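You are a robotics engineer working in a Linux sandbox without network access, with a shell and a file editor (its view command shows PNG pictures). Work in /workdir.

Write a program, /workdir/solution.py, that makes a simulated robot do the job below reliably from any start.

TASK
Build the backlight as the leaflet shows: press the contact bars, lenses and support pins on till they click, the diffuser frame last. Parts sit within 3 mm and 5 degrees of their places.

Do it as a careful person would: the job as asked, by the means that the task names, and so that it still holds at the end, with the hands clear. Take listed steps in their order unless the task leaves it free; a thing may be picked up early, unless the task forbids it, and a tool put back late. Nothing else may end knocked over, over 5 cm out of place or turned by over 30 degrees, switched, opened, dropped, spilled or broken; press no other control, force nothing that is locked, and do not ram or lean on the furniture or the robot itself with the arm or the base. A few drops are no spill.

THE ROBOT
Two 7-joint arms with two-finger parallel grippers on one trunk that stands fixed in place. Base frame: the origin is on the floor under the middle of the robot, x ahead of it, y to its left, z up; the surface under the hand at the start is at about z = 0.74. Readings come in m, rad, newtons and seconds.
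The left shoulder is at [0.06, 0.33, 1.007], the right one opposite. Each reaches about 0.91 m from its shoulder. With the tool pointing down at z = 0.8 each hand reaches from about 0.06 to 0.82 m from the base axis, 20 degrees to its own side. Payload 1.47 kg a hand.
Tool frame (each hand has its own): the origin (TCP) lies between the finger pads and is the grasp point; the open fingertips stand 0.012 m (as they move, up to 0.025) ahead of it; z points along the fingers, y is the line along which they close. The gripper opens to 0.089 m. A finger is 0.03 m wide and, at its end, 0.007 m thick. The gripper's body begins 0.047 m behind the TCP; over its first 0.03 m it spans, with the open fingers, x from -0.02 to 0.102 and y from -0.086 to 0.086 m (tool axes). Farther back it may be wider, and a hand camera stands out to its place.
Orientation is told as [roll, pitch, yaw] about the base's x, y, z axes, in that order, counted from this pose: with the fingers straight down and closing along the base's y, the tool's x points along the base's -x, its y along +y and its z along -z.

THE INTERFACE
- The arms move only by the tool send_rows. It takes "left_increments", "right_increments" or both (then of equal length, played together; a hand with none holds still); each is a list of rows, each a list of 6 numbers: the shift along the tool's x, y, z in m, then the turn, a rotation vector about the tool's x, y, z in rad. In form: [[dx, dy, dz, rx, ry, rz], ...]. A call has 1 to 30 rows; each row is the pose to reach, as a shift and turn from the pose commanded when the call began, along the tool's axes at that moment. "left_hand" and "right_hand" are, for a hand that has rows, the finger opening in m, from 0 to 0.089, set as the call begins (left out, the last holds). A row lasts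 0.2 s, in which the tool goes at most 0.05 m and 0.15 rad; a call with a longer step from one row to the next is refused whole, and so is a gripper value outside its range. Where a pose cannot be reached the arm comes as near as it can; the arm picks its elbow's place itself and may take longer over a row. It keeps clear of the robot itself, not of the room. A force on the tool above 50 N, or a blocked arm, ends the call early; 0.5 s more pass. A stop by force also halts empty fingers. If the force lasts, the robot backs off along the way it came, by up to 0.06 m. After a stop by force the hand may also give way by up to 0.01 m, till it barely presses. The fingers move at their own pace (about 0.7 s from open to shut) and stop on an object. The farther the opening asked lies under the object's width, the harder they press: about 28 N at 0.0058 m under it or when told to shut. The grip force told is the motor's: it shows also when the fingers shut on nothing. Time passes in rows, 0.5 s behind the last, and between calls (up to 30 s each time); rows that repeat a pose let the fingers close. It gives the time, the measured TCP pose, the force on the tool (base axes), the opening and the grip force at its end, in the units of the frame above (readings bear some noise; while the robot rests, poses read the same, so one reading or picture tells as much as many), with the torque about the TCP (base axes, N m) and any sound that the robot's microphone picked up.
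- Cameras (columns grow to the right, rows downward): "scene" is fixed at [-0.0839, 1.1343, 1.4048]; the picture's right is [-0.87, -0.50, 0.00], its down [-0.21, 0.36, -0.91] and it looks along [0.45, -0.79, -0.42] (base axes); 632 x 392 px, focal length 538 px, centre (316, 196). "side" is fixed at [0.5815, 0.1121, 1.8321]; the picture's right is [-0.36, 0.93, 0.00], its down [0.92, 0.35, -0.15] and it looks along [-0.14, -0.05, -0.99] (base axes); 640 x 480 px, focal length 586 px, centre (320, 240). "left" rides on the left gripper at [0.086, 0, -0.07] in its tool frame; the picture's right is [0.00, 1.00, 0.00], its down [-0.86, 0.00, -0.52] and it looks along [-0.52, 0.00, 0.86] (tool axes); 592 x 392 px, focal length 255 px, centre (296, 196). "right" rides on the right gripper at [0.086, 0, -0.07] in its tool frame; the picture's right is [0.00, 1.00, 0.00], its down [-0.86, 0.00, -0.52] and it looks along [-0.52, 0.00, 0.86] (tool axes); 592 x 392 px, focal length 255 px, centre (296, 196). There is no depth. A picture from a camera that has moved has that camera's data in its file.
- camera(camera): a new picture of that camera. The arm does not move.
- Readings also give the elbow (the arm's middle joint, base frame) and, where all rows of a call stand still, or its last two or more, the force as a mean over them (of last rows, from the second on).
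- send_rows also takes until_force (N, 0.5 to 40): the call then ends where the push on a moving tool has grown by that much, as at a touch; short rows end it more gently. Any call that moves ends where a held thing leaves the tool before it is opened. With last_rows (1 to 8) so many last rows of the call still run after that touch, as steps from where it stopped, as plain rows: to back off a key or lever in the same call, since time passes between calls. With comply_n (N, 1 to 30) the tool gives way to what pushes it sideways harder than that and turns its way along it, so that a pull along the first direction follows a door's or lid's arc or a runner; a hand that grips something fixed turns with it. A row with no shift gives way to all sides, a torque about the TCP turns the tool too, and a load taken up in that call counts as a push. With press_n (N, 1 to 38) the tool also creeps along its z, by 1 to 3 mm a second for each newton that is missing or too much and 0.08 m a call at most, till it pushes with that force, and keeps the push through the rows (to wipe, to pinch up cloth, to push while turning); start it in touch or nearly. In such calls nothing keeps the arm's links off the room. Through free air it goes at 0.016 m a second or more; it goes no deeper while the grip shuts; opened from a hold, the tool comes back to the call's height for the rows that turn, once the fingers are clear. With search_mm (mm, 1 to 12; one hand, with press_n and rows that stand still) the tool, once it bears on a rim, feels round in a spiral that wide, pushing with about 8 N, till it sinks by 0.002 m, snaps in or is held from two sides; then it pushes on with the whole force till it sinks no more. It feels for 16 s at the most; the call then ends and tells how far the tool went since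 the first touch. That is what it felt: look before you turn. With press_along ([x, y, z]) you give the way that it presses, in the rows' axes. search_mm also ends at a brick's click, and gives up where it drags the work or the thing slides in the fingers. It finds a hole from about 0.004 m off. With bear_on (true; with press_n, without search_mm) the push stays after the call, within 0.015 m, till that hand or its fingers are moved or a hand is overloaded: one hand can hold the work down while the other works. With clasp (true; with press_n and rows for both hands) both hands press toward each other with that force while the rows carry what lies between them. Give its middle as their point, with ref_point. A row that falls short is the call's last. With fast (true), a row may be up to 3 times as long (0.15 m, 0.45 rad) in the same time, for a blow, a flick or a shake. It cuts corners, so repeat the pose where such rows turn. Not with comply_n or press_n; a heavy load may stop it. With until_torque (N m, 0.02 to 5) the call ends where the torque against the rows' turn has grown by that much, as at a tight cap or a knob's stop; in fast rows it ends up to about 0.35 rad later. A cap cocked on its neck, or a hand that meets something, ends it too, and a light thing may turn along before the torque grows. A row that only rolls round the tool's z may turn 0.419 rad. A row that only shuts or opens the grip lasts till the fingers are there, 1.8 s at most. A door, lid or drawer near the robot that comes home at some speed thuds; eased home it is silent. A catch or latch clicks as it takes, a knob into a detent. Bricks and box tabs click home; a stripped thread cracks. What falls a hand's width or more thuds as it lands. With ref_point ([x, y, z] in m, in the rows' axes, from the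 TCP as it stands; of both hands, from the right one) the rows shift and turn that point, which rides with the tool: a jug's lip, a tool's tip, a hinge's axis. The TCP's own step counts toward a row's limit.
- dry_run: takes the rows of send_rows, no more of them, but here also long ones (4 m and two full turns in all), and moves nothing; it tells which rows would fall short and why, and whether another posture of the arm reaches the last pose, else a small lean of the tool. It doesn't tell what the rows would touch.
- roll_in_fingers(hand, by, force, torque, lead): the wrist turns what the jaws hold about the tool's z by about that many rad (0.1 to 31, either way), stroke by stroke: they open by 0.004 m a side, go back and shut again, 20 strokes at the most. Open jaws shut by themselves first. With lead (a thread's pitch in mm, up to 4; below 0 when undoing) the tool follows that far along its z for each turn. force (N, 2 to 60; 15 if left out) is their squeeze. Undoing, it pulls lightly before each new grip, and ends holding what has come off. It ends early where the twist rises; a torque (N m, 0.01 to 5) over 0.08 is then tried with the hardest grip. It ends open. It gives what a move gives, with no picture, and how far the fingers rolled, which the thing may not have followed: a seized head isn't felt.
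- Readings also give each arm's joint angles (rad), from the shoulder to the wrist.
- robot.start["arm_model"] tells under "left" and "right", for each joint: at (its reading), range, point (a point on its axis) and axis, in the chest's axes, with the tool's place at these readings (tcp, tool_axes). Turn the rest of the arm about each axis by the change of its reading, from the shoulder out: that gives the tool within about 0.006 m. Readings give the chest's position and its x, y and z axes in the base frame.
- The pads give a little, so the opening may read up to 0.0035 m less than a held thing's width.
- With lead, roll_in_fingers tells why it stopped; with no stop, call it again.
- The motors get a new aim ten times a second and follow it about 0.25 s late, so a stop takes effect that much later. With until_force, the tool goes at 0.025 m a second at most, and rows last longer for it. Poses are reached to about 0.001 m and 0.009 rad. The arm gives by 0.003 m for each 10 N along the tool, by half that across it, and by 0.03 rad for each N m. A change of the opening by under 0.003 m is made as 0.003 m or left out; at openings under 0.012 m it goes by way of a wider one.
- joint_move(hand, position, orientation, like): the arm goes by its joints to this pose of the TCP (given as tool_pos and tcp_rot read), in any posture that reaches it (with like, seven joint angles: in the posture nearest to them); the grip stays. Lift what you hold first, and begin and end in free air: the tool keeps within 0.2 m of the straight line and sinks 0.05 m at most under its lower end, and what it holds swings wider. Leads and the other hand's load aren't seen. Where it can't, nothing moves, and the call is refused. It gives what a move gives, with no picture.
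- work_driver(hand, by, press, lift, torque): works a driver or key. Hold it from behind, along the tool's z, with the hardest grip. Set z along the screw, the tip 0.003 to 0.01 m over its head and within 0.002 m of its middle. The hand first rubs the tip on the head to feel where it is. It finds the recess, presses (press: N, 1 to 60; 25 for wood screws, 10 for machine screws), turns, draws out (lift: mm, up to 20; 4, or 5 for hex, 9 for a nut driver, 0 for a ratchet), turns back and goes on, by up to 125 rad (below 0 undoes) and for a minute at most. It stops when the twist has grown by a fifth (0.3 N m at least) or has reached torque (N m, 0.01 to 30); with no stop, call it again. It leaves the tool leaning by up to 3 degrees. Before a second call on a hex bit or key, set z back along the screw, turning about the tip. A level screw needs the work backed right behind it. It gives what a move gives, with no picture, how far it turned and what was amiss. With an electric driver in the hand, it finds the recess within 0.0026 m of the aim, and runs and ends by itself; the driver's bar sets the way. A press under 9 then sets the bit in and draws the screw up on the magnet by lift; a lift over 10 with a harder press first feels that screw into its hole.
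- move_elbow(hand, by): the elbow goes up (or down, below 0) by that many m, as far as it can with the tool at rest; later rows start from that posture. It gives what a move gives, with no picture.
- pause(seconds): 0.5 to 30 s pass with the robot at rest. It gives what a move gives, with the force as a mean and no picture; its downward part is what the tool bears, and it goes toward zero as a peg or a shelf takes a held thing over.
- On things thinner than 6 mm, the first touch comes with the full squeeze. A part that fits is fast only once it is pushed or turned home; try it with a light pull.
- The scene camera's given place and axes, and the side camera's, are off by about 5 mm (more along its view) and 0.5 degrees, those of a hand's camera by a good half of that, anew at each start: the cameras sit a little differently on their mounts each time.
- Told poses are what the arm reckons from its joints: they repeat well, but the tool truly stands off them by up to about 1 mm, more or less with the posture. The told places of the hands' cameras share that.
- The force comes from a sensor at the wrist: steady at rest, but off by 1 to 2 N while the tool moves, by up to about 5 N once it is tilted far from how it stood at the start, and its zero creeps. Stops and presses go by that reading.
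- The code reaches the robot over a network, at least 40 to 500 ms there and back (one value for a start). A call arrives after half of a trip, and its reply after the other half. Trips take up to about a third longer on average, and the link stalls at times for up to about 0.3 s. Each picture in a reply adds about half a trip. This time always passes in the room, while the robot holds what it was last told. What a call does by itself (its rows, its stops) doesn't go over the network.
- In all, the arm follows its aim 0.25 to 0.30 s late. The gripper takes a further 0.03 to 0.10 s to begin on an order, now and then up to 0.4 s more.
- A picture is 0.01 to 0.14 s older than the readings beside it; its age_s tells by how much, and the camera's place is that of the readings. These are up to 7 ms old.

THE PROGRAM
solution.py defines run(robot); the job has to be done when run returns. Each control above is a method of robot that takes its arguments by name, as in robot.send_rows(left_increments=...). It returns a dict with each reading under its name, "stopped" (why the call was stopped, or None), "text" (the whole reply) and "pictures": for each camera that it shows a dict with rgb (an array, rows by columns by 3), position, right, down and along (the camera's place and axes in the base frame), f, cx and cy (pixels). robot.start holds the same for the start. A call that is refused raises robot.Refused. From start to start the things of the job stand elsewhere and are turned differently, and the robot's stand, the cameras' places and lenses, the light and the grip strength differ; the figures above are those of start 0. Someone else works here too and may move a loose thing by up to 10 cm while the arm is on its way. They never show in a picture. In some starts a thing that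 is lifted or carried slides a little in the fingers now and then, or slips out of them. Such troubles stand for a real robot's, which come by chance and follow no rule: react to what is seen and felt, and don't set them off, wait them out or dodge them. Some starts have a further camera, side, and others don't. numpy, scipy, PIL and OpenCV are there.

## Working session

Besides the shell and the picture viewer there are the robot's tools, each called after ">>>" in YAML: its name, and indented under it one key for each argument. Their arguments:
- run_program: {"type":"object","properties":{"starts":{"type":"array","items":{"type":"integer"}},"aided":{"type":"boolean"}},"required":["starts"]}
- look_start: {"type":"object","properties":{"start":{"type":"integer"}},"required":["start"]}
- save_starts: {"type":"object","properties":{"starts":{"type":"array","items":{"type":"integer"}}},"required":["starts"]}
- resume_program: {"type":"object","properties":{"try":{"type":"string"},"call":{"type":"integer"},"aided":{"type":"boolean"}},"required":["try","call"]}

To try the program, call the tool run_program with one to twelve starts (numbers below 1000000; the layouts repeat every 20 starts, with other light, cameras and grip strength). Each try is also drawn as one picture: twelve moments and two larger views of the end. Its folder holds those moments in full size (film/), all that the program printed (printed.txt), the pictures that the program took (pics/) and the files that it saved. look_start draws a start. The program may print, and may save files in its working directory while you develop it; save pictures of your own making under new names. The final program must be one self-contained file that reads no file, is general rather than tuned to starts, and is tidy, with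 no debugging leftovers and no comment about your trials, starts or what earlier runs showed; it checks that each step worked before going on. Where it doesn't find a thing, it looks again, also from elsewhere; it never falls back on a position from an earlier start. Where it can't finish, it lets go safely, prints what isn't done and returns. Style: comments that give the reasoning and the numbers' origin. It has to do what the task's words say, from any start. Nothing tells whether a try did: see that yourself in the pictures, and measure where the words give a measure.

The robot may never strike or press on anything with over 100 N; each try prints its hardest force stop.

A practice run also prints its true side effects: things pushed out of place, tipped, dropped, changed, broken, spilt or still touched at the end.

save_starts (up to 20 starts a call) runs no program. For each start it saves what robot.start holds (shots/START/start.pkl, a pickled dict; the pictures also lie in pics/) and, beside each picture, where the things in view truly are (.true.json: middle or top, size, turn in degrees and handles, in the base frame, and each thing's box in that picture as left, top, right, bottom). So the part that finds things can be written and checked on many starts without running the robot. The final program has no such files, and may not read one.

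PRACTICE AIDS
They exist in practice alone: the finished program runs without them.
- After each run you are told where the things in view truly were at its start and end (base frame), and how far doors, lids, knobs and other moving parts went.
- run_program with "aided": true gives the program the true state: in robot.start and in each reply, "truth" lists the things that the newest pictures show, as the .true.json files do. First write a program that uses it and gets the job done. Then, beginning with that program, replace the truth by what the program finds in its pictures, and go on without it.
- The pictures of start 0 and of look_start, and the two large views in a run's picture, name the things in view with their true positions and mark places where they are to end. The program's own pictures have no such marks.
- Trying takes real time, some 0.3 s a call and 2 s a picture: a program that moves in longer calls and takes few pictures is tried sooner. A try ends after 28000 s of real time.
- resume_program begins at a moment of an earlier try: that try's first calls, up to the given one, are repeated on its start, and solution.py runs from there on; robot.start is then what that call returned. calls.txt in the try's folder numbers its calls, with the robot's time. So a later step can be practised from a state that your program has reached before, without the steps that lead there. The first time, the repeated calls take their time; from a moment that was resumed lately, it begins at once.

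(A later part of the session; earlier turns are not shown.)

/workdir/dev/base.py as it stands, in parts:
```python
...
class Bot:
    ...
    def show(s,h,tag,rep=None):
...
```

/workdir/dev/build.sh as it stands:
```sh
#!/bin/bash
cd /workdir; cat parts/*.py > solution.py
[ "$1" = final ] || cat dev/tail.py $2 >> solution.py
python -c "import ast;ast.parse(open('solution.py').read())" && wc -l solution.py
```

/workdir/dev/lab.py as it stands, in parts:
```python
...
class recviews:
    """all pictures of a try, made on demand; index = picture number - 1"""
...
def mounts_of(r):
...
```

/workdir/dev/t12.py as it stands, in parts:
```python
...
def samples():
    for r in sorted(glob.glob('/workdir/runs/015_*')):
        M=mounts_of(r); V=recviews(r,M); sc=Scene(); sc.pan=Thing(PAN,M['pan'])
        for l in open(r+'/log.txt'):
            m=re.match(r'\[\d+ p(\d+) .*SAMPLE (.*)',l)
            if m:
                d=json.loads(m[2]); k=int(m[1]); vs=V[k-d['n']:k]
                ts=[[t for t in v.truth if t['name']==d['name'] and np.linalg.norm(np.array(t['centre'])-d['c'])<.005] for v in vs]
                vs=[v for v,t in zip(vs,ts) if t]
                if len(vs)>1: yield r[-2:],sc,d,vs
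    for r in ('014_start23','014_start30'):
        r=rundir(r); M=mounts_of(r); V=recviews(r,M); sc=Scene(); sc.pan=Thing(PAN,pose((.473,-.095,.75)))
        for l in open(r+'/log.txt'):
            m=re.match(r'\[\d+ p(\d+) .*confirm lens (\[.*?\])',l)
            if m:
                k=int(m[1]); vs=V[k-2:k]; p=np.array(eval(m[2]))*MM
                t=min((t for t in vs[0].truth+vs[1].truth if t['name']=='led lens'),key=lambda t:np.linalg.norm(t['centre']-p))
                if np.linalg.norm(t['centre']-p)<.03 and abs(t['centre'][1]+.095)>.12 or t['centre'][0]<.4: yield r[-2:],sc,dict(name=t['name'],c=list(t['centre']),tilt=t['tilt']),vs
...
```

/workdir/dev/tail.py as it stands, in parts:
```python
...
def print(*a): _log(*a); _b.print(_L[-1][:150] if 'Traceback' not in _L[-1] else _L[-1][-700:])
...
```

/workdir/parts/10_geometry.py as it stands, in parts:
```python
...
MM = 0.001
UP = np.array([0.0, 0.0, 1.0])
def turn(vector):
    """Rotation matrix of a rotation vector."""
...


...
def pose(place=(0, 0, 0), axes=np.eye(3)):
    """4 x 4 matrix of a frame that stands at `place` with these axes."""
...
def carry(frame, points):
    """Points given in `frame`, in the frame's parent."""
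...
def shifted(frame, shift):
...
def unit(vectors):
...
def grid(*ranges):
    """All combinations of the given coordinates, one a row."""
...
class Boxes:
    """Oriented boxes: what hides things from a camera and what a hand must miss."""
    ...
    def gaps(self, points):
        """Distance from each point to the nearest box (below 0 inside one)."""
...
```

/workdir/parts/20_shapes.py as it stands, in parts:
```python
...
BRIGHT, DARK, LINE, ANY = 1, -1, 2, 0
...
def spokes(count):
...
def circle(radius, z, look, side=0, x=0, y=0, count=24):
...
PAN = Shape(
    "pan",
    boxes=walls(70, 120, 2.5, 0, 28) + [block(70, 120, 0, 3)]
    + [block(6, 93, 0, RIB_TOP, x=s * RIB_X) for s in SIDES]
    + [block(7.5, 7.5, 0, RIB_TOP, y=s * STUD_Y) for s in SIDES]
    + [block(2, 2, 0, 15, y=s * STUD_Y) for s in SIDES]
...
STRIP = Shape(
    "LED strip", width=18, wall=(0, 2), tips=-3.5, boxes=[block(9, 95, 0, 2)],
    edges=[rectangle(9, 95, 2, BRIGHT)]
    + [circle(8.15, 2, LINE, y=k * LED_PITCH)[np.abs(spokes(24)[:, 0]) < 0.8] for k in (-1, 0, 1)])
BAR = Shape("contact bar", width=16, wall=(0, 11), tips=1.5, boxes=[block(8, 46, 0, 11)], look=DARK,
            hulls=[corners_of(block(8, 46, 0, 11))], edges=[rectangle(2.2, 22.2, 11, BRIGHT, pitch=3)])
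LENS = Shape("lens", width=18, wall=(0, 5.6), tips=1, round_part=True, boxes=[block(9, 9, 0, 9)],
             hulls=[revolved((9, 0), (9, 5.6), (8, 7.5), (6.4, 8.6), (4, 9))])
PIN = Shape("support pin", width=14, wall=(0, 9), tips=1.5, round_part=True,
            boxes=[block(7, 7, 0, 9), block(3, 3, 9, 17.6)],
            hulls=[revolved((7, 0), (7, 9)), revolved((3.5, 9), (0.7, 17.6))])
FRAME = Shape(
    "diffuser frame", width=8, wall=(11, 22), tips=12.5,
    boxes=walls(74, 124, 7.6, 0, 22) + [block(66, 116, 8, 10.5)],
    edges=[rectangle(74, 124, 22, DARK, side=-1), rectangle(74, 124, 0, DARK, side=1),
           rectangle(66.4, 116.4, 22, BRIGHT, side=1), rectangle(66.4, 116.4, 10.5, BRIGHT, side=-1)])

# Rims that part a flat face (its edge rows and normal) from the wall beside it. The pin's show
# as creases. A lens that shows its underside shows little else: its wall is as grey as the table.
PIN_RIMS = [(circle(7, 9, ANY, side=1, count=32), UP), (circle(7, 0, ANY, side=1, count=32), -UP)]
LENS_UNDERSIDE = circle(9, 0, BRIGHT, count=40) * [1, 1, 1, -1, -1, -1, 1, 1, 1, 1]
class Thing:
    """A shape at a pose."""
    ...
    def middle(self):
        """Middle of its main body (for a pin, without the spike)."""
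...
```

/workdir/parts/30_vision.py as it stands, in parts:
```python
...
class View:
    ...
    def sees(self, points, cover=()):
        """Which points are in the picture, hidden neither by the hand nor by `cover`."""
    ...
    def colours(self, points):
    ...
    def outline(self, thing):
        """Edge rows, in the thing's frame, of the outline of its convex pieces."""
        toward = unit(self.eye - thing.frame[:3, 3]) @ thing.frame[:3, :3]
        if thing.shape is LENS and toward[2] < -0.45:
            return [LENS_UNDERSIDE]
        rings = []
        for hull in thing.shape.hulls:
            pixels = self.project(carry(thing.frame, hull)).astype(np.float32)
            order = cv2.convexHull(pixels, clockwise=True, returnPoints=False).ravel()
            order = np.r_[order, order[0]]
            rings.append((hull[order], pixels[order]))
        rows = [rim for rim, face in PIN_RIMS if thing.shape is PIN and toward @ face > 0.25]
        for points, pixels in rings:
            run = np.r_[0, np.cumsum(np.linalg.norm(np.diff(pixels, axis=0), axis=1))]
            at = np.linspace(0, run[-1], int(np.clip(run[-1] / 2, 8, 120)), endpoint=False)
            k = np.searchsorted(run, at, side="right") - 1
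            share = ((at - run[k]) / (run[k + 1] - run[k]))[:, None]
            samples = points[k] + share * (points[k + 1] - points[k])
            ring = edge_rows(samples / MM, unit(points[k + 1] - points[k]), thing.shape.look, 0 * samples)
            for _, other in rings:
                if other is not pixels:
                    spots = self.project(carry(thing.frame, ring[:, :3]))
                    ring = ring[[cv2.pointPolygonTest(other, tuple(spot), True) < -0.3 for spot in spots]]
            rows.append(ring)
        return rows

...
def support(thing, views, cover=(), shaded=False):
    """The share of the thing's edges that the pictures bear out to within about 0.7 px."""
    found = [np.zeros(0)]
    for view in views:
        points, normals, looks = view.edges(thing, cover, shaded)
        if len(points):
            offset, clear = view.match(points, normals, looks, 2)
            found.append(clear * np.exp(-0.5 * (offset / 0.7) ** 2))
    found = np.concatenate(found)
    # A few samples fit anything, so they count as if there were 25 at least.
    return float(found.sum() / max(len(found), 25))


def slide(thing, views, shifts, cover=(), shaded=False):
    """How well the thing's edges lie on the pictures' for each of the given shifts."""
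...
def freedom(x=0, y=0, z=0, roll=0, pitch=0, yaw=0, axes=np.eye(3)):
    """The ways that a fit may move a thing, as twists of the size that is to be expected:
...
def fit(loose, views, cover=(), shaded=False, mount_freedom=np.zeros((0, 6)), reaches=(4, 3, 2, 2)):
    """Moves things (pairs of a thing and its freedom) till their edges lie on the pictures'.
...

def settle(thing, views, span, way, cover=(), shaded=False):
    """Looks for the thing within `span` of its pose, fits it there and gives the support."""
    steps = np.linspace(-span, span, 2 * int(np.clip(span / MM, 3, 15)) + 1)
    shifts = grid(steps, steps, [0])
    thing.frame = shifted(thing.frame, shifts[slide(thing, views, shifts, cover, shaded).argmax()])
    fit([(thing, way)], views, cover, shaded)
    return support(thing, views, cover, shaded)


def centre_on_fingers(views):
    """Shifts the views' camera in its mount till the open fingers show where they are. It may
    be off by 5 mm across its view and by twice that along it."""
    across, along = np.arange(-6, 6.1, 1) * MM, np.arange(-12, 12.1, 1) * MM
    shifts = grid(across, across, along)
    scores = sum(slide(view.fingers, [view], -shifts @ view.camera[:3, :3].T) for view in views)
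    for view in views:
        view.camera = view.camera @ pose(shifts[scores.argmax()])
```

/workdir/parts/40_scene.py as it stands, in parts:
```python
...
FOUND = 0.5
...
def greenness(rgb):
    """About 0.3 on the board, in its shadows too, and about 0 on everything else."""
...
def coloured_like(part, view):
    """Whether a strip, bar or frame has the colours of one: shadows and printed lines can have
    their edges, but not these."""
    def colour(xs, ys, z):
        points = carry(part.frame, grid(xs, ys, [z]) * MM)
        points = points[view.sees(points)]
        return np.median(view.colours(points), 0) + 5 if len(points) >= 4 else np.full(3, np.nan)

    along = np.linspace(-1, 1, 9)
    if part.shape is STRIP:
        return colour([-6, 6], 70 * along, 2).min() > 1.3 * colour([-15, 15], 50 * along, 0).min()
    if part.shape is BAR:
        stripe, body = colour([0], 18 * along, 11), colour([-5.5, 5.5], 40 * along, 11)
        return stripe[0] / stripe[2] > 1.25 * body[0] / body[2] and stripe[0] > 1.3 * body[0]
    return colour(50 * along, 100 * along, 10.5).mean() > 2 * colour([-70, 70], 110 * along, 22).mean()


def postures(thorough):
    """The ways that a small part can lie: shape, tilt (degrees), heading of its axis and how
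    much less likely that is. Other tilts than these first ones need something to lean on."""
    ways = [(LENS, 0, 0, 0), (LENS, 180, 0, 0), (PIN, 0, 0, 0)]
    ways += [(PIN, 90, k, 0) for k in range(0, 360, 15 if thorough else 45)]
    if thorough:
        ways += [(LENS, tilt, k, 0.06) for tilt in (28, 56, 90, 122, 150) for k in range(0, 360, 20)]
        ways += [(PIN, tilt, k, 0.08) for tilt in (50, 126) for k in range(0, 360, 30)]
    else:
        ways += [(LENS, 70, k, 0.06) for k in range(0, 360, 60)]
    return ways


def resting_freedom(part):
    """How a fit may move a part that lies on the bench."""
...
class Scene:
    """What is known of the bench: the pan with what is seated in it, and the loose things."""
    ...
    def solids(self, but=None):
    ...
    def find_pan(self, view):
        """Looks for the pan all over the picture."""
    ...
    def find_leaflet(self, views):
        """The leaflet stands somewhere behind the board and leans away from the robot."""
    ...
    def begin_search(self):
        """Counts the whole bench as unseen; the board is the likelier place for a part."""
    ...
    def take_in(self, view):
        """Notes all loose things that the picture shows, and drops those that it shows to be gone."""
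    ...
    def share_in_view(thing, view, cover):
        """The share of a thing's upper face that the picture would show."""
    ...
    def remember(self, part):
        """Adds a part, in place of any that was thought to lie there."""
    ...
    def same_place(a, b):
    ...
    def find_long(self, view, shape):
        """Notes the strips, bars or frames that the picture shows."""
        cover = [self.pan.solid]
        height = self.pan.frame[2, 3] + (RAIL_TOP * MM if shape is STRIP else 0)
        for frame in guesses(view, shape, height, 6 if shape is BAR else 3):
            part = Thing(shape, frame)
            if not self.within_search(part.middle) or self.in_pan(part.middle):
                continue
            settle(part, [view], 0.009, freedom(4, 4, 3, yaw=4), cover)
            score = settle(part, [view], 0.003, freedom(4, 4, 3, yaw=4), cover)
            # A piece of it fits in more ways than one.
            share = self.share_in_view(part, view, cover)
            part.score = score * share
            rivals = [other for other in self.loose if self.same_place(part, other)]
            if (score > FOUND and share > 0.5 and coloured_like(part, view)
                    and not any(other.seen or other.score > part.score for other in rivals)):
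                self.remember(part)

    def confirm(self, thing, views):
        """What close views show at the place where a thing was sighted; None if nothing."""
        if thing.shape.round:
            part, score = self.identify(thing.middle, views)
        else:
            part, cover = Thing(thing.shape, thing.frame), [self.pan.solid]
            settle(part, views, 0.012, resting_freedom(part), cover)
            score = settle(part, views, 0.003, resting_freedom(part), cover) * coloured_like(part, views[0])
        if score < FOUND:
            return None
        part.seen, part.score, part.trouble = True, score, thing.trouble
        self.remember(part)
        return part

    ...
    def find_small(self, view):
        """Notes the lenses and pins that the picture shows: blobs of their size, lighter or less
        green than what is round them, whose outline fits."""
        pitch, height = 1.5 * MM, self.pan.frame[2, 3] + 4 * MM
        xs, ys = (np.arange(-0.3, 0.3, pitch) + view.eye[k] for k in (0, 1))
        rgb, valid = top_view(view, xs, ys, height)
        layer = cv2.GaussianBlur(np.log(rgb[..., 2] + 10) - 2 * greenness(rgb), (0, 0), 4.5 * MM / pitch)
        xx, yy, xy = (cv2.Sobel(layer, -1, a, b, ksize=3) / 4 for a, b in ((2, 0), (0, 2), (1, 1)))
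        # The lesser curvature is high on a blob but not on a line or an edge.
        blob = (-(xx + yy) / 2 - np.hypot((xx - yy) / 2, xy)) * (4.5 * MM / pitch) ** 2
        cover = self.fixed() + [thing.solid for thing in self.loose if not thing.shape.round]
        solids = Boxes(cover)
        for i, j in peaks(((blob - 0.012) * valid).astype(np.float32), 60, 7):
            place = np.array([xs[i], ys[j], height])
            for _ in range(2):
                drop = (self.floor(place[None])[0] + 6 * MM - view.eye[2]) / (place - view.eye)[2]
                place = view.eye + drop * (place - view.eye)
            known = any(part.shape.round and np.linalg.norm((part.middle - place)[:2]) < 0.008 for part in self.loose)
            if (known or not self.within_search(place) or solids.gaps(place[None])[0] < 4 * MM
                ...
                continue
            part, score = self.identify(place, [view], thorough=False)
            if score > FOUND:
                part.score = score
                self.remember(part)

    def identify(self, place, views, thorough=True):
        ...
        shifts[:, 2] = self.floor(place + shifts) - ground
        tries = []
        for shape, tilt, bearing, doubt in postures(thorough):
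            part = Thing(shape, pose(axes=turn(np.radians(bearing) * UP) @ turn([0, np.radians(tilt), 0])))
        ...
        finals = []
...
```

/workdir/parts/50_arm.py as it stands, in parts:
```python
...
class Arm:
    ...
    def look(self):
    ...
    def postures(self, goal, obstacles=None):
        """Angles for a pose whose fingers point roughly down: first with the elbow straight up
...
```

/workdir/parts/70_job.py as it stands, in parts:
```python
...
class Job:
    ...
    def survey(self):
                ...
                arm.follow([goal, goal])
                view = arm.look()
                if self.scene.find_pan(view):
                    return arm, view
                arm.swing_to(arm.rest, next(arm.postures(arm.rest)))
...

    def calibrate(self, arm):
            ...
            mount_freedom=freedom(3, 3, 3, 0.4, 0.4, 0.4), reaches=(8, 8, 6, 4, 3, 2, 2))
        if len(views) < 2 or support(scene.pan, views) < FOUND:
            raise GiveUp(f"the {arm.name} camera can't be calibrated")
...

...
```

```bash
cd /workdir && cat >> dev/lab.py <<'EOF'
EOF
cat > dev/ed.py <<'EOF'
def sub(f, a, b, n=1):
    f = path(f); s = open(f).read(); assert s.count(a) == n, (f, a, s.count(a)); open(f, 'w').write(s.replace(a, b))
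def cut(f, a, b, new):
    f = path(f); s = open(f).read(); i = s.index(a); j = s.index(b, i) if b else len(s); open(f, 'w').write(s[:i] + new + s[j:])
def path(f):
    import glob
    return glob.glob(f'/workdir/parts/*{f}.py')[0] if '/' not in f else f
EOF
python - <<'EOF'
exec(open('/workdir/dev/ed.py').read())
cut('vision', "def settle(", "    thing.frame = shifted(thing.frame, shifts", '''def settle(thing, views, span, way, cover=(), shaded=False, heights=(0,)):
    """Looks for the thing within `span` of its pose, fits it there and gives the support."""
    steps = np.linspace(-span, span, 2 * int(np.clip(span / MM, 3, 15)) + 1)
    shifts = grid(steps, steps, heights)
''')
sub('vision', '''        if thing.shape is LENS and toward[2] < -0.45:
            return [LENS_UNDERSIDE]
''', '''        if thing.shape is LENS and thing.tilt > np.radians(165):
            return [LENS_UNDERSIDE]
''')
sub('vision', "rows = [rim for rim, face in PIN_RIMS if thing.shape is PIN and toward @ face > 0.25]", "rows = [rim for rim, face in RIMS.get(thing.shape, ()) if toward @ face > 0.25]")
cut('shapes', "# Rims that part", "LENS_UNDERSIDE", '''# Rims that part a flat face (its edge rows and normal) from the wall beside it show as creases.
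# A lens on its back shows little but its underside: its upright wall is as dark as the board.
RIMS = {PIN: [(circle(7, 9, ANY, side=1, count=32), UP), (circle(7, 0, ANY, side=1, count=32), -UP)],
        LENS: [(circle(9, 0, ANY, side=1, count=40), -UP)]}
''')
sub('scene', '''def postures(thorough):''', '''def evenness(lens, views, cover):
    """From 1 to -1, whether a lens's underside looks flat where it should show; 0 if it doesn't
    show. A flat face varies by 1 to 2 % about a smooth slope, a dome by 5 % and more."""
    disc = np.vstack([radius * MM * spokes(24) for radius in (1.5, 3, 4.5, 5.5, 6.5, 7.5)])
    points, verdicts = carry(lens.frame, disc), []
    for view in views:
        shows = view.sees(points, cover)
        if unit(view.eye - lens.middle) @ lens.axis < -0.4 and shows.mean() > 0.5:
            grey = view.colours(points[shows]).mean(1) + 5
            slope = np.column_stack([disc[shows, :2], np.ones(len(grey))])
            rough = np.std(grey - slope @ np.linalg.lstsq(slope, grey, rcond=None)[0]) / np.median(grey)
            verdicts.append(np.clip(np.log2(0.035 / (rough + 1e-4)), -1, 1))
    return float(np.mean(verdicts)) if verdicts else 0


def lyings(thorough):''')
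sub('scene', "in postures(thorough):", "in lyings(thorough):")
cut('scene', "        tries = []\n        for shape, tilt, bearing", None, '''        solids, tries = Boxes(cover), []
        for shape, tilt, bearing, doubt in lyings(thorough):
            part = Thing(shape, pose(axes=turn(np.radians(bearing) * UP) @ turn([0, np.radians(tilt), 0])))
            part.frame = shifted(part.frame, np.r_[(place - part.middle)[:2], ground - part.bottom])
            scores = slide(part, views, shifts, cover)
            part.frame = shifted(part.frame, shifts[scores.argmax()])
            round_it = np.r_[part.middle[:2], part.bottom + 4 * MM] + 12 * MM * spokes(16)
            if tilt % 90 == 0 or solids.gaps(round_it).min() < 0:
                tries.append((scores.max() - doubt, doubt, part))
        flat, tilted = tries[:3], sorted(tries[3:], key=lambda entry: -entry[0])
        lying, leaning = [e for e in tilted if not e[1]], [e for e in tilted if e[1]]
        finals = []
        for _, doubt, part in flat + (lying[:3] + leaning[:8] if thorough else lying[:1] + leaning[:1]):
            fit([(part, resting_freedom(part))], views, cover, reaches=(2, 2, 2))
            even = 0.3 * evenness(part, views, cover) if part.shape is LENS else 0
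            score = support(part, views, cover) - doubt + min(even, 0)
            finals.append((score + max(even, 0) * (score > FOUND - 0.1) / 2, part))
        score, part = max(finals, key=lambda entry: entry[0])
        return part, score
''')
sub('job', '''                view = arm.look()
                if self.scene.find_pan(view):''', '''                view = arm.look()
                centre_on_fingers([view])
                if self.scene.find_pan(view):''')
cut('job', "        for view in views:\n            scene.find_long(view, STRIP)", "        if len(views) < 2", '''        centre_on_fingers(views)
        settle(scene.pan, views, 0.01, freedom(3, 3, 3, yaw=1), heights=np.arange(-10, 11, 2) * MM)
        for view in views:
            scene.find_long(view, STRIP)
        targets = [scene.pan] + [thing for thing in scene.loose if thing.shape is STRIP]
        fit([(thing, freedom(3, 3, 3, yaw=1)) for thing in targets], views, [scene.pan.solid],
            mount_freedom=freedom(2, 2, 2, 0.4, 0.4, 0.4), reaches=(5, 4, 3, 2, 2))
''')
EOF
sed -i "s/M=mounts_of(r); V=recviews(r,M); sc=Scene(); sc.pan=Thing(PAN,M\['pan'\])/M=mounts_of(r); M['pan'][2,3]=.75; V=recviews(r,M); sc=Scene(); sc.pan=Thing(PAN,M['pan'])/" dev/t12.py; python dev/t12.py
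```

```text
52 p16 led lens 0 -> lens 0 0.46 [0.06 0.71 0.81]
52 p17 led lens 0 -> lens 0 0.42 [0.57 0.49 1.22]
52 p19 led lens 0 -> lens 0 0.35 [-1.45  0.38  0.13]
52 p20 led lens 0 -> lens 0 0.35 [ 2.33 -1.72  0.07]
52 p22 led lens 0 -> support pin 0 0.39 [0.35 0.99 4.89]
23 p55 led lens 90 -> lens 86 0.47 [-1.32 -0.45  1.32]
155 149 score [0.53 0.61 0.75] err [0.15 0.07 1.07] [0.66 0.68 0.5 ] [3.29 2.31 2.23] 103.79513764381409
```

View /workdir/pics/m.png

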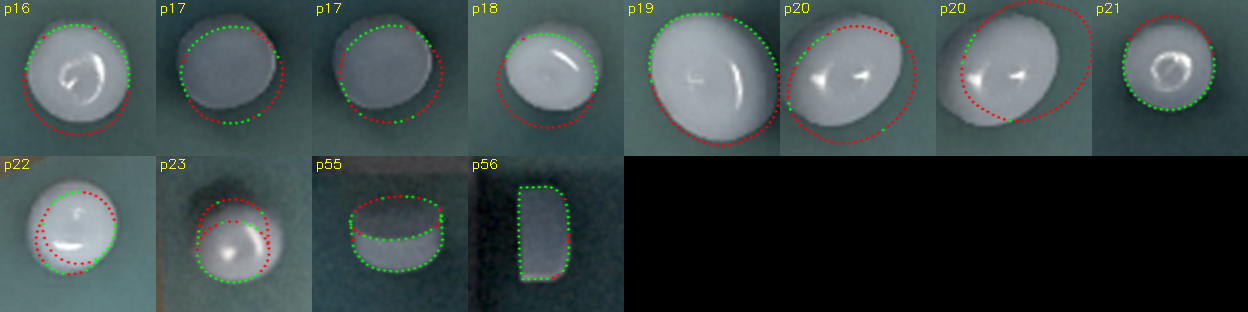

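```bash
cd /workdir && cat > dev/t15.py <<'EOF'
exec(open('/workdir/dev/lab.py').read())
from multiprocessing import Pool
def one(r):
    M=mounts_of(r); M['pan'][2,3]=.75
    if r.endswith('52'): M['left']=pose(np.array([-.16,2.57,-8.67])*MM,turn(np.radians([-.04,-.17,.04])))
    V=recviews(r,M); sc=Scene(); sc.pan=Thing(PAN,M['pan']); sc.find_leaflet(V[:5]); sc.begin_search()
    n=int(re.search(r'p(\d+) \d+s\] SEARCHED',open(r+'/log.txt').read())[1]); T={}; t0=time.time()
    for k in range(1,n):
        v=V[k]; sc.take_in(v)
        for t in v.truth:
            if t['name'].endswith(('lens','pin','bar','strip','frame')): T[tuple(np.round(np.array(t['centre'])*200))]=t
    rel=lambda p:np.round((p-sc.pan.frame[:3,3])*1000).astype(int).tolist()
    o=f'{r[-2:]} {len(T)} true, {(time.time()-t0)/(n-1):.1f}s/view;'; used=set()
    for t in T.values():
        m=[x for x in sc.loose if np.linalg.norm((x.middle-t['centre'])[:2])<.011]; used|=set(map(id,m))
        if not m: o+=f" MISS {t['name'][-4:]}{rel(np.array(t['centre']))}t{t['tilt']}"
        elif m[0].shape.name[-3:]!=t['name'][-3:] or abs(np.degrees(m[0].tilt)-t['tilt'])>20: o+=f" wrong {t['name'][-4:]}t{t['tilt']}->{m[0].shape.name[-4:]}t{np.degrees(m[0].tilt):.0f}"
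    for x in sc.loose:
        if id(x) not in used: o+=f" FALSE {x.shape.name[-4:]}{rel(x.middle)}t{np.degrees(x.tilt):.0f}s{x.score:.2f}"
    return o
for o in Pool(2).imap(one,sorted(glob.glob('/workdir/runs/015_*'))): print(o)
EOF
OMP_NUM_THREADS=1 python dev/t15.py
```

```text
41 13 true, 1.8s/view; MISS  pin[-159, -279, 7]t90 FALSE trip[-165, 15, 13]t0s0.43 FALSE lens[78, -115, 10]t69s0.51 FALSE  pin[-92, 401, 7]t90s0.60 FALSE  pin[-134, 389, 7]t90s0.53 FALSE lens[51, 92, 12]t77s0.55
45 13 true, 1.9s/view; wrong lenst0->lenst180 wrong lenst0-> pint0 MISS  bar[-143, 320, 5]t0 MISS  bar[-143, 250, 5]t0 FALSE  pin[115, -200, 7]t90s0.50 FALSE  pin[-125, 323, 7]t90s0.55 FALSE  pin[-103, 250, 5]t0s0.51
46 13 true, 1.6s/view; wrong lenst0->lenst180 wrong lenst0->lenst180 wrong lenst0->lenst180 MISS  bar[-143, 320, 5]t0 wrong lenst0-> pint0 FALSE lens[86, -134, 4]t180s0.55 FALSE rame[63, 244, 6]t0s0.33 FALSE lens[123, -120, -6]t180s0.52 FALSE  pin[-103, 321, 7]t90s0.52 FALSE lens[51, 138, 4]t180s0.61 FALSE lens[-91, 99, 5]t180s0.54
49 13 true, 1.7s/view; wrong lenst0->lenst180 wrong lenst0->lenst180 MISS  pin[-174, -288, 7]t90 MISS  bar[-143, 250, 5]t0 FALSE  pin[-102, 252, 7]t90s0.53 FALSE lens[-161, 390, 11]t59s0.51
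52 13 true, 1.8s/view; wrong lenst0-> pint0 MISS  bar[-143, 319, 5]t0 wrong  pint90->lenst0 MISS  bar[-143, 249, 5]t0 FALSE rame[64, 244, 2]t0s0.30 FALSE  pin[-103, 251, 7]t90s0.50 FALSE lens[71, 195, 5]t180s0.61 FALSE  pin[-104, -73, 7]t90s0.51 FALSE  pin[-103, 316, 7]t90s0.51
55 13 true, 1.7s/view; wrong lenst0-> pint0 MISS  bar[-143, 320, 5]t0 wrong  pint90->lenst58 MISS  bar[-143, 250, 5]t0 FALSE rame[66, 241, 7]t0s0.27 FALSE  pin[-105, -73, 7]t90s0.54 FALSE lens[-104, 74, 9]t77s0.53 FALSE  pin[-152, -57, 7]t90s0.53 FALSE lens[118, -187, 0]t66s0.50 FALSE  pin[-101, 322, 7]t90s0.53 FALSE  pin[-101, 249, 7]t90s0.56 FALSE rame[-158, -275, 18]t0s0.41 FALSE rame[-40, 338, 11]t0s0.43
57 13 true, 1.7s/view; wrong lenst0-> pint0 wrong lenst0->lenst180 MISS  bar[-143, 320, 5]t0 MISS  bar[-143, 250, 5]t0 MISS lens[97, -386, -1]t56 FALSE rame[64, 243, 4]t0s0.27 FALSE lens[-71, 99, 9]t75s0.83 FALSE rame[10, 347, 11]t0s0.48 FALSE rame[61, 337, 7]t0s0.38 FALSE  pin[-102, 323, 7]t90s0.51 FALSE  pin[-126, 322, 7]t90s0.58 FALSE  pin[-104, -73, 7]t90s0.64 FALSE lens[-109, 252, 4]t0s0.54
59 13 true, 1.7s/view; MISS  bar[-143, 250, 5]t0 FALSE rame[-161, 260, 14]t0s0.44
```

```bash
cd /workdir && cat > dev/t16.py <<'EOF'
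exec(open('/workdir/dev/lab.py').read())
from multiprocessing import Pool
def one(r):
    M=mounts_of(r); M['pan'][2,3]=.75
    if r.endswith('52'): M['left']=pose(np.array([-.16,2.57,-8.67])*MM,turn(np.radians([-.04,-.17,.04])))
    V=recviews(r,M); sc=Scene(); sc.pan=Thing(PAN,M['pan']); sc.find_leaflet(V[:5]); sc.begin_search(); out=[]
    for k in range(1,19):
        v=V[k]; sc.loose=[]
        for sh in (FRAME,STRIP,BAR): sc.find_long(v,sh)
        sc.find_small(v)
        for x in sc.loose:
            true=any(np.linalg.norm((x.middle-t['centre'])[:2])<.011 and (x.shape.round and t['name'][-3:] in('ens','pin') or t['name'][-3:]==x.shape.name[-3:]) for t in v.truth)
            if x.shape.round:
                top=x.middle+3*MM*UP; a=np.median(v.colours(top+np.vstack([spokes(8)*r*MM for r in(1.5,3,4.5)])),0)+5
                ring=v.colours(x.middle+spokes(24)*15*MM)+5; g=ring.mean(1)
                out.append(('s',true,x.score,a.mean()/np.median(g),a.mean()/np.percentile(g,80),a[2]/a[0],greenness(a),np.linalg.norm(v.eye-x.middle)))
            else: out.append((x.shape.name[-3:],true,x.score,sc.share_in_view(x,v,[sc.pan.solid]),np.linalg.norm(v.eye-x.middle)))
    return out
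O=sum(Pool(2).map(one,sorted(glob.glob('/workdir/runs/015_*'))),[]); pickle.dump(O,open('/tmp/O.pkl','wb'))
for kind in('s','ame','rip','bar'):
    for t in(True,False):
        A=np.array([o[2:] for o in O if o[0]==kind and o[1]==t])
        if len(A): print(kind,t,len(A),np.percentile(A,[0,3,10,50,90,100],axis=0).T.round(2).tolist())
EOF
OMP_NUM_THREADS=1 python dev/t16.py
```

```text
s True 350 [[0.51, 0.56, 0.6, 0.71, 0.84, 1.08], [0.78, 1.57, 1.86, 2.19, 2.5, 4.45], [0.38, 1.37, 1.58, 2.07, 2.38, 3.07], [0.71, 0.9, 0.95, 1.11, 1.22, 1.43], [-0.07, -0.02, -0.01, 0.03, 0.06, 0.1], [0.13, 0.14, 0.15, 0.26, 0.36, 0.44]]
s False 95 [[0.5, 0.5, 0.51, 0.53, 0.6, 0.83], [0.37, 0.4, 0.48, 0.97, 2.81, 6.6], [0.13, 0.16, 0.21, 0.82, 1.21, 4.12], [0.65, 0.79, 0.88, 1.03, 1.29, 1.41], [-0.12, -0.06, -0.04, 0.01, 0.11, 0.17], [0.17, 0.21, 0.23, 0.28, 0.39, 0.45]]
ame True 22 [[0.42, 0.45, 0.48, 0.64, 0.75, 0.77], [0.52, 0.52, 0.52, 0.8, 0.96, 0.96], [0.23, 0.23, 0.25, 0.31, 0.45, 0.46]]
ame False 9 [[0.27, 0.27, 0.27, 0.38, 0.44, 0.48], [0.52, 0.52, 0.52, 0.64, 0.8, 0.8], [0.23, 0.23, 0.23, 0.33, 0.38, 0.39]]
rip True 133 [[0.45, 0.51, 0.61, 0.77, 0.89, 0.95], [0.6, 0.8, 0.88, 1.0, 1.0, 1.0], [0.2, 0.21, 0.21, 0.25, 0.29, 0.5]]
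rip False 5 [[0.33, 0.34, 0.36, 0.42, 0.57, 0.66], [0.56, 0.58, 0.64, 0.8, 0.94, 1.0], [0.22, 0.22, 0.22, 0.23, 0.29, 0.3]]
bar True 13 [[0.57, 0.58, 0.62, 0.88, 0.91, 0.93], [0.6, 0.7, 0.9, 1.0, 1.0, 1.0], [0.25, 0.25, 0.25, 0.35, 0.44, 0.44]]
```

```bash
cd /workdir && python - <<'EOF'
exec(open('/workdir/dev/ed.py').read())
cut('scene', "            score = settle(part, [view], 0.003, freedom(4, 4, 3, yaw=4), cover)\n", "    def confirm(", '''            part.score = settle(part, [view], 0.003, freedom(4, 4, 3, yaw=4), cover)
            # A piece of it fits in more ways than one.
            part.score *= self.share_in_view(part, view, cover)
            rivals = [other for other in self.loose if self.same_place(part, other)]
            if (part.score > FOUND and coloured_like(part, view)
                    and not any(other.seen or other.score > part.score for other in rivals)):
                self.remember(part)

''')
sub('scene', '''    """Whether a strip, bar or frame has the colours of one: shadows and printed lines can have
    their edges, but not these."""
''', '''    """Whether a part has the colours of one: shadows and corners can have its edges, but not these."""
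''')
sub('scene', '''    along = np.linspace(-1, 1, 9)
''', '''    along = np.linspace(-1, 1, 9)
    if part.shape.round:
        # Lenses and pins are about twice as light as the board or the table round them.
        top = view.colours(part.middle + (np.vstack([1.5 * spokes(8), 4 * spokes(12)]) + 3 * UP) * MM).mean(1)
        return np.median(top) > 1.25 * np.percentile(view.colours(part.middle + 15 * MM * spokes(24)).mean(1), 80)
''')
sub('scene', '''            if score > FOUND:
                part.score = score''', '''            if score > FOUND and coloured_like(part, view):
                part.score = score''')
EOF
dev/build.sh dev
cat > dev/lg.sh <<'EOF'
#!/bin/bash
# lg.sh run pattern [width]
grep -E "$2" /workdir/runs/$1*/log.txt -h | cut -c1-${3:-200}
EOF
chmod +x dev/lg.sh
```

```text
1964 solution.py
```

>>> run_program:
  starts: [43,50,41]
  aided: true

```text
start 43: the program ran to its end; ended at 1320 s after 742 calls; force stops 0; side effects: none; picture: runs/016_start43/film.png
truly, at the start (base frame, m): led strip middle [0.306, -0.095, 0.761], turned -90.0 degrees; led strip middle [0.354, -0.095, 0.761], turned -90.0 degrees; led lens middle [0.473, -0.295, 0.754], turned -90.0 degrees; led lens middle [0.473, -0.35, 0.754], turned -90.0 degrees; led lens middle [0.563, -0.351, 0.754], turned 89.0 degrees; led lens middle [0.317, -0.316, 0.754], turned 131.0 degrees; led lens middle [0.563, -0.469, 0.754], turned -27.0 degrees; led lens middle [0.528, -0.405, 0.754], turned -90.0 degrees; support pin middle [0.403, -0.31, 0.759], turned -90.0 degrees; contact bar middle [0.33, 0.225, 0.755], turned -90.0 degrees; support pin middle [0.434, -0.338, 0.757], turned 39.0 degrees; contact bar middle [0.33, 0.155, 0.755],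 turned -90.0 degrees; diffuser frame middle [0.483, 0.193, 0.761], turned -90.0 degrees; backlight work board middle [0.428, -0.075, 0.766], turned -90.0 degrees; backlight pan middle [0.473, -0.095, 0.764], turned -90.0 degrees; backlight leaflet middle [0.737, -0.059, 0.873], turned -84.0 degrees
truly, at the end (base frame, m): led strip middle [0.439, -0.096, 0.762], turned -90.0 degrees; led strip middle [0.505, -0.096, 0.762], turned -90.0 degrees; led lens middle [0.505, -0.048, 0.766], turned -60.0 degrees; led lens middle [0.505, -0.144, 0.766], turned -75.0 degrees; led lens middle [0.439, -0.048, 0.766], turned 149.0 degrees; led lens middle [0.317, -0.316, 0.754], turned 131.0 degrees; led lens middle [0.563, -0.469, 0.754], turned -27.0 degrees; led lens middle [0.505, -0.096, 0.766], turned -60.0 degrees; support pin middle [0.403, -0.31, 0.759], turned -90.0 degrees; contact bar middle [0.472, -0.013, 0.767], turned -90.0 degrees; support pin middle [0.435, -0.339, 0.757], turned -51.0 degrees; contact bar middle [0.472, -0.179, 0.767], turned -90.0 degrees; diffuser frame middle [0.483, 0.193, 0.761], turned -90.0 degrees; backlight pan middle [0.472, -0.096, 0.764], turned -90.0 degrees; backlight work board middle [0.428, -0.075, 0.766], turned -90.0 degrees
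[87 p20 172s] Setback: the contact bar is no longer where it was.
[182 p36 342s] Setback: no grip fits the lens where it lies.
[674 p151 1308s] Not done: no lens is to be found.

start 50: the program ran to its end; ended at 326 s after 185 calls; force stops 0; side effects: none; picture: runs/016_start50/film.png
truly, at the start (base frame, m): led strip middle [0.306, -0.095, 0.761], turned -90.0 degrees; led strip middle [0.354, -0.095, 0.761], turned -90.0 degrees; led lens middle [0.473, -0.295, 0.754], turned -90.0 degrees; led lens middle [0.473, -0.35, 0.754], turned -90.0 degrees; led lens middle [0.341, -0.389, 0.754], turned -138.0 degrees; led lens middle [0.437, -0.289, 0.754], turned -34.0 degrees; led lens middle [0.564, -0.375, 0.754], turned 180.0 degrees; led lens middle [0.528, -0.405, 0.754], turned -90.0 degrees; support pin middle [0.403, -0.31, 0.759], turned -90.0 degrees; contact bar middle [0.33, 0.225, 0.755], turned -90.0 degrees; support pin middle [0.403, -0.38, 0.759], turned -90.0 degrees; contact bar middle [0.33, 0.155, 0.755], turned -90.0 degrees; diffuser frame middle [0.483, 0.193, 0.761], turned -90.0 degrees; backlight leaflet middle [0.739, -0.012, 0.873], turned -81.0 degrees; backlight pan middle [0.473, -0.095, 0.764], turned -90.0 degrees; backlight work board middle [0.428, -0.075, 0.766], turned -90.0 degrees
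truly, at the end (base frame, m): led strip middle [0.439, -0.095, 0.762], turned -90.0 degrees; led strip middle [0.505, -0.095, 0.762], turned -90.0 degrees; led lens middle [0.473, -0.295, 0.754], turned -90.0 degrees; led lens middle [0.473, -0.35, 0.754], turned -90.0 degrees; led lens middle [0.341, -0.389, 0.754], turned -138.0 degrees; led lens middle [0.437, -0.289, 0.754], turned -34.0 degrees; led lens middle [0.564, -0.375, 0.754], turned 180.0 degrees; led lens middle [0.528, -0.405, 0.754], turned -90.0 degrees; support pin middle [0.403, -0.31, 0.759], turned -90.0 degrees; contact bar middle [0.33, 0.225, 0.755], turned -90.0 degrees; support pin middle [0.403, -0.38, 0.759], turned -90.0 degrees; contact bar middle [0.472, -0.013, 0.767], turned -90.0 degrees; diffuser frame middle [0.483, 0.193, 0.761], turned -90.0 degrees; backlight pan middle [0.472, -0.096, 0.764], turned -90.0 degrees; backlight work board middle [0.428, -0.075, 0.766], turned -90.0 degrees
[178 p44 317s] Not done: no contact bar is to be found.

start 41: the program ran to its end; ended at 1150 s after 656 calls; force stops 0; side effects: none; picture: runs/016_start41/film.png
truly, at the start (base frame, m): led strip middle [0.306, 0.005, 0.761], turned -90.0 degrees; led strip middle [0.354, 0.005, 0.761], turned -90.0 degrees; led lens middle [0.473, -0.195, 0.754], turned -90.0 degrees; led lens middle [0.473, -0.25, 0.754], turned -90.0 degrees; led lens middle [0.6, -0.276, 0.744], turned 52.0 degrees; led lens middle [0.352, -0.152, 0.754], turned 115.0 degrees; led lens middle [0.578, -0.389, 0.744], turned -131.0 degrees; led lens middle [0.528, -0.305, 0.754], turned -90.0 degrees; support pin middle [0.403, -0.21, 0.759], turned -90.0 degrees; contact bar middle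 [0.356, 0.399, 0.755], turned -81.0 degrees; support pin middle [0.314, -0.274, 0.757], turned 68.0 degrees; contact bar middle [0.329, 0.232, 0.755], turned 98.0 degrees; diffuser frame middle [0.504, 0.341, 0.761], turned -91.0 degrees; backlight work board middle [0.428, 0.025, 0.766], turned -90.0 degrees; backlight pan middle [0.473, 0.005, 0.764], turned -90.0 degrees; backlight leaflet middle [0.726, 0.032, 0.873], turned -87.0 degrees
truly, at the end (base frame, m): led strip middle [0.439, 0.005, 0.762], turned -90.0 degrees; led strip middle [0.505, 0.005, 0.762], turned -90.0 degrees; led lens middle [0.439, 0.053, 0.766], turned -60.0 degrees; led lens middle [0.505, -0.043, 0.766], turned -75.0 degrees; led lens middle [0.439, -0.043, 0.766], turned 82.0 degrees; led lens middle [0.505, 0.005, 0.766], turned 122.0 degrees; led lens middle [0.439, 0.005, 0.766], turned -85.0 degrees; led lens middle [0.505, 0.053, 0.766], turned -60.0 degrees; support pin middle [0.472, 0.03, 0.769], turned -90.0 degrees; contact bar middle [0.472, -0.077, 0.767], turned -90.0 degrees; support pin middle [0.472, -0.018, 0.769], turned -101.0 degrees; contact bar middle [0.472, 0.089, 0.767], turned 90.0 degrees; diffuser frame middle [0.311, 0.034, 0.762], turned -90.0 degrees
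[100 p22 184s] Setback: no grip fits the contact bar where it lies.
[299 p62 563s] Setback: the right arm stopped short: None.
[525 p99 968s] Setback: the diffuser frame is no longer where it was.
[544 p102 998s] Setback: the pan isn't where it was.
[561 p104 1025s] Setback: the fingers met something 9 mm over the floor.
[575 p106 1043s] Setback: the fingers met something 9 mm over the floor.
[586 p108 1057s] Setback: the fingers met something 9 mm over the floor.
[597 p110 1072s] Setback: the fingers met something 9 mm over the floor.
[612 p112 1091s] Setback: the fingers met something 9 mm over the floor.
[627 p114 1110s] Setback: the fingers met something 9 mm over the floor.
[638 p116 1125s] Setback: the fingers met something 9 mm over the floor.
[653 p118 1144s] Setback: the fingers met something 9 mm over the floor.
[653 p118 1144s] Not done: the diffuser frame can't be fitted.
```

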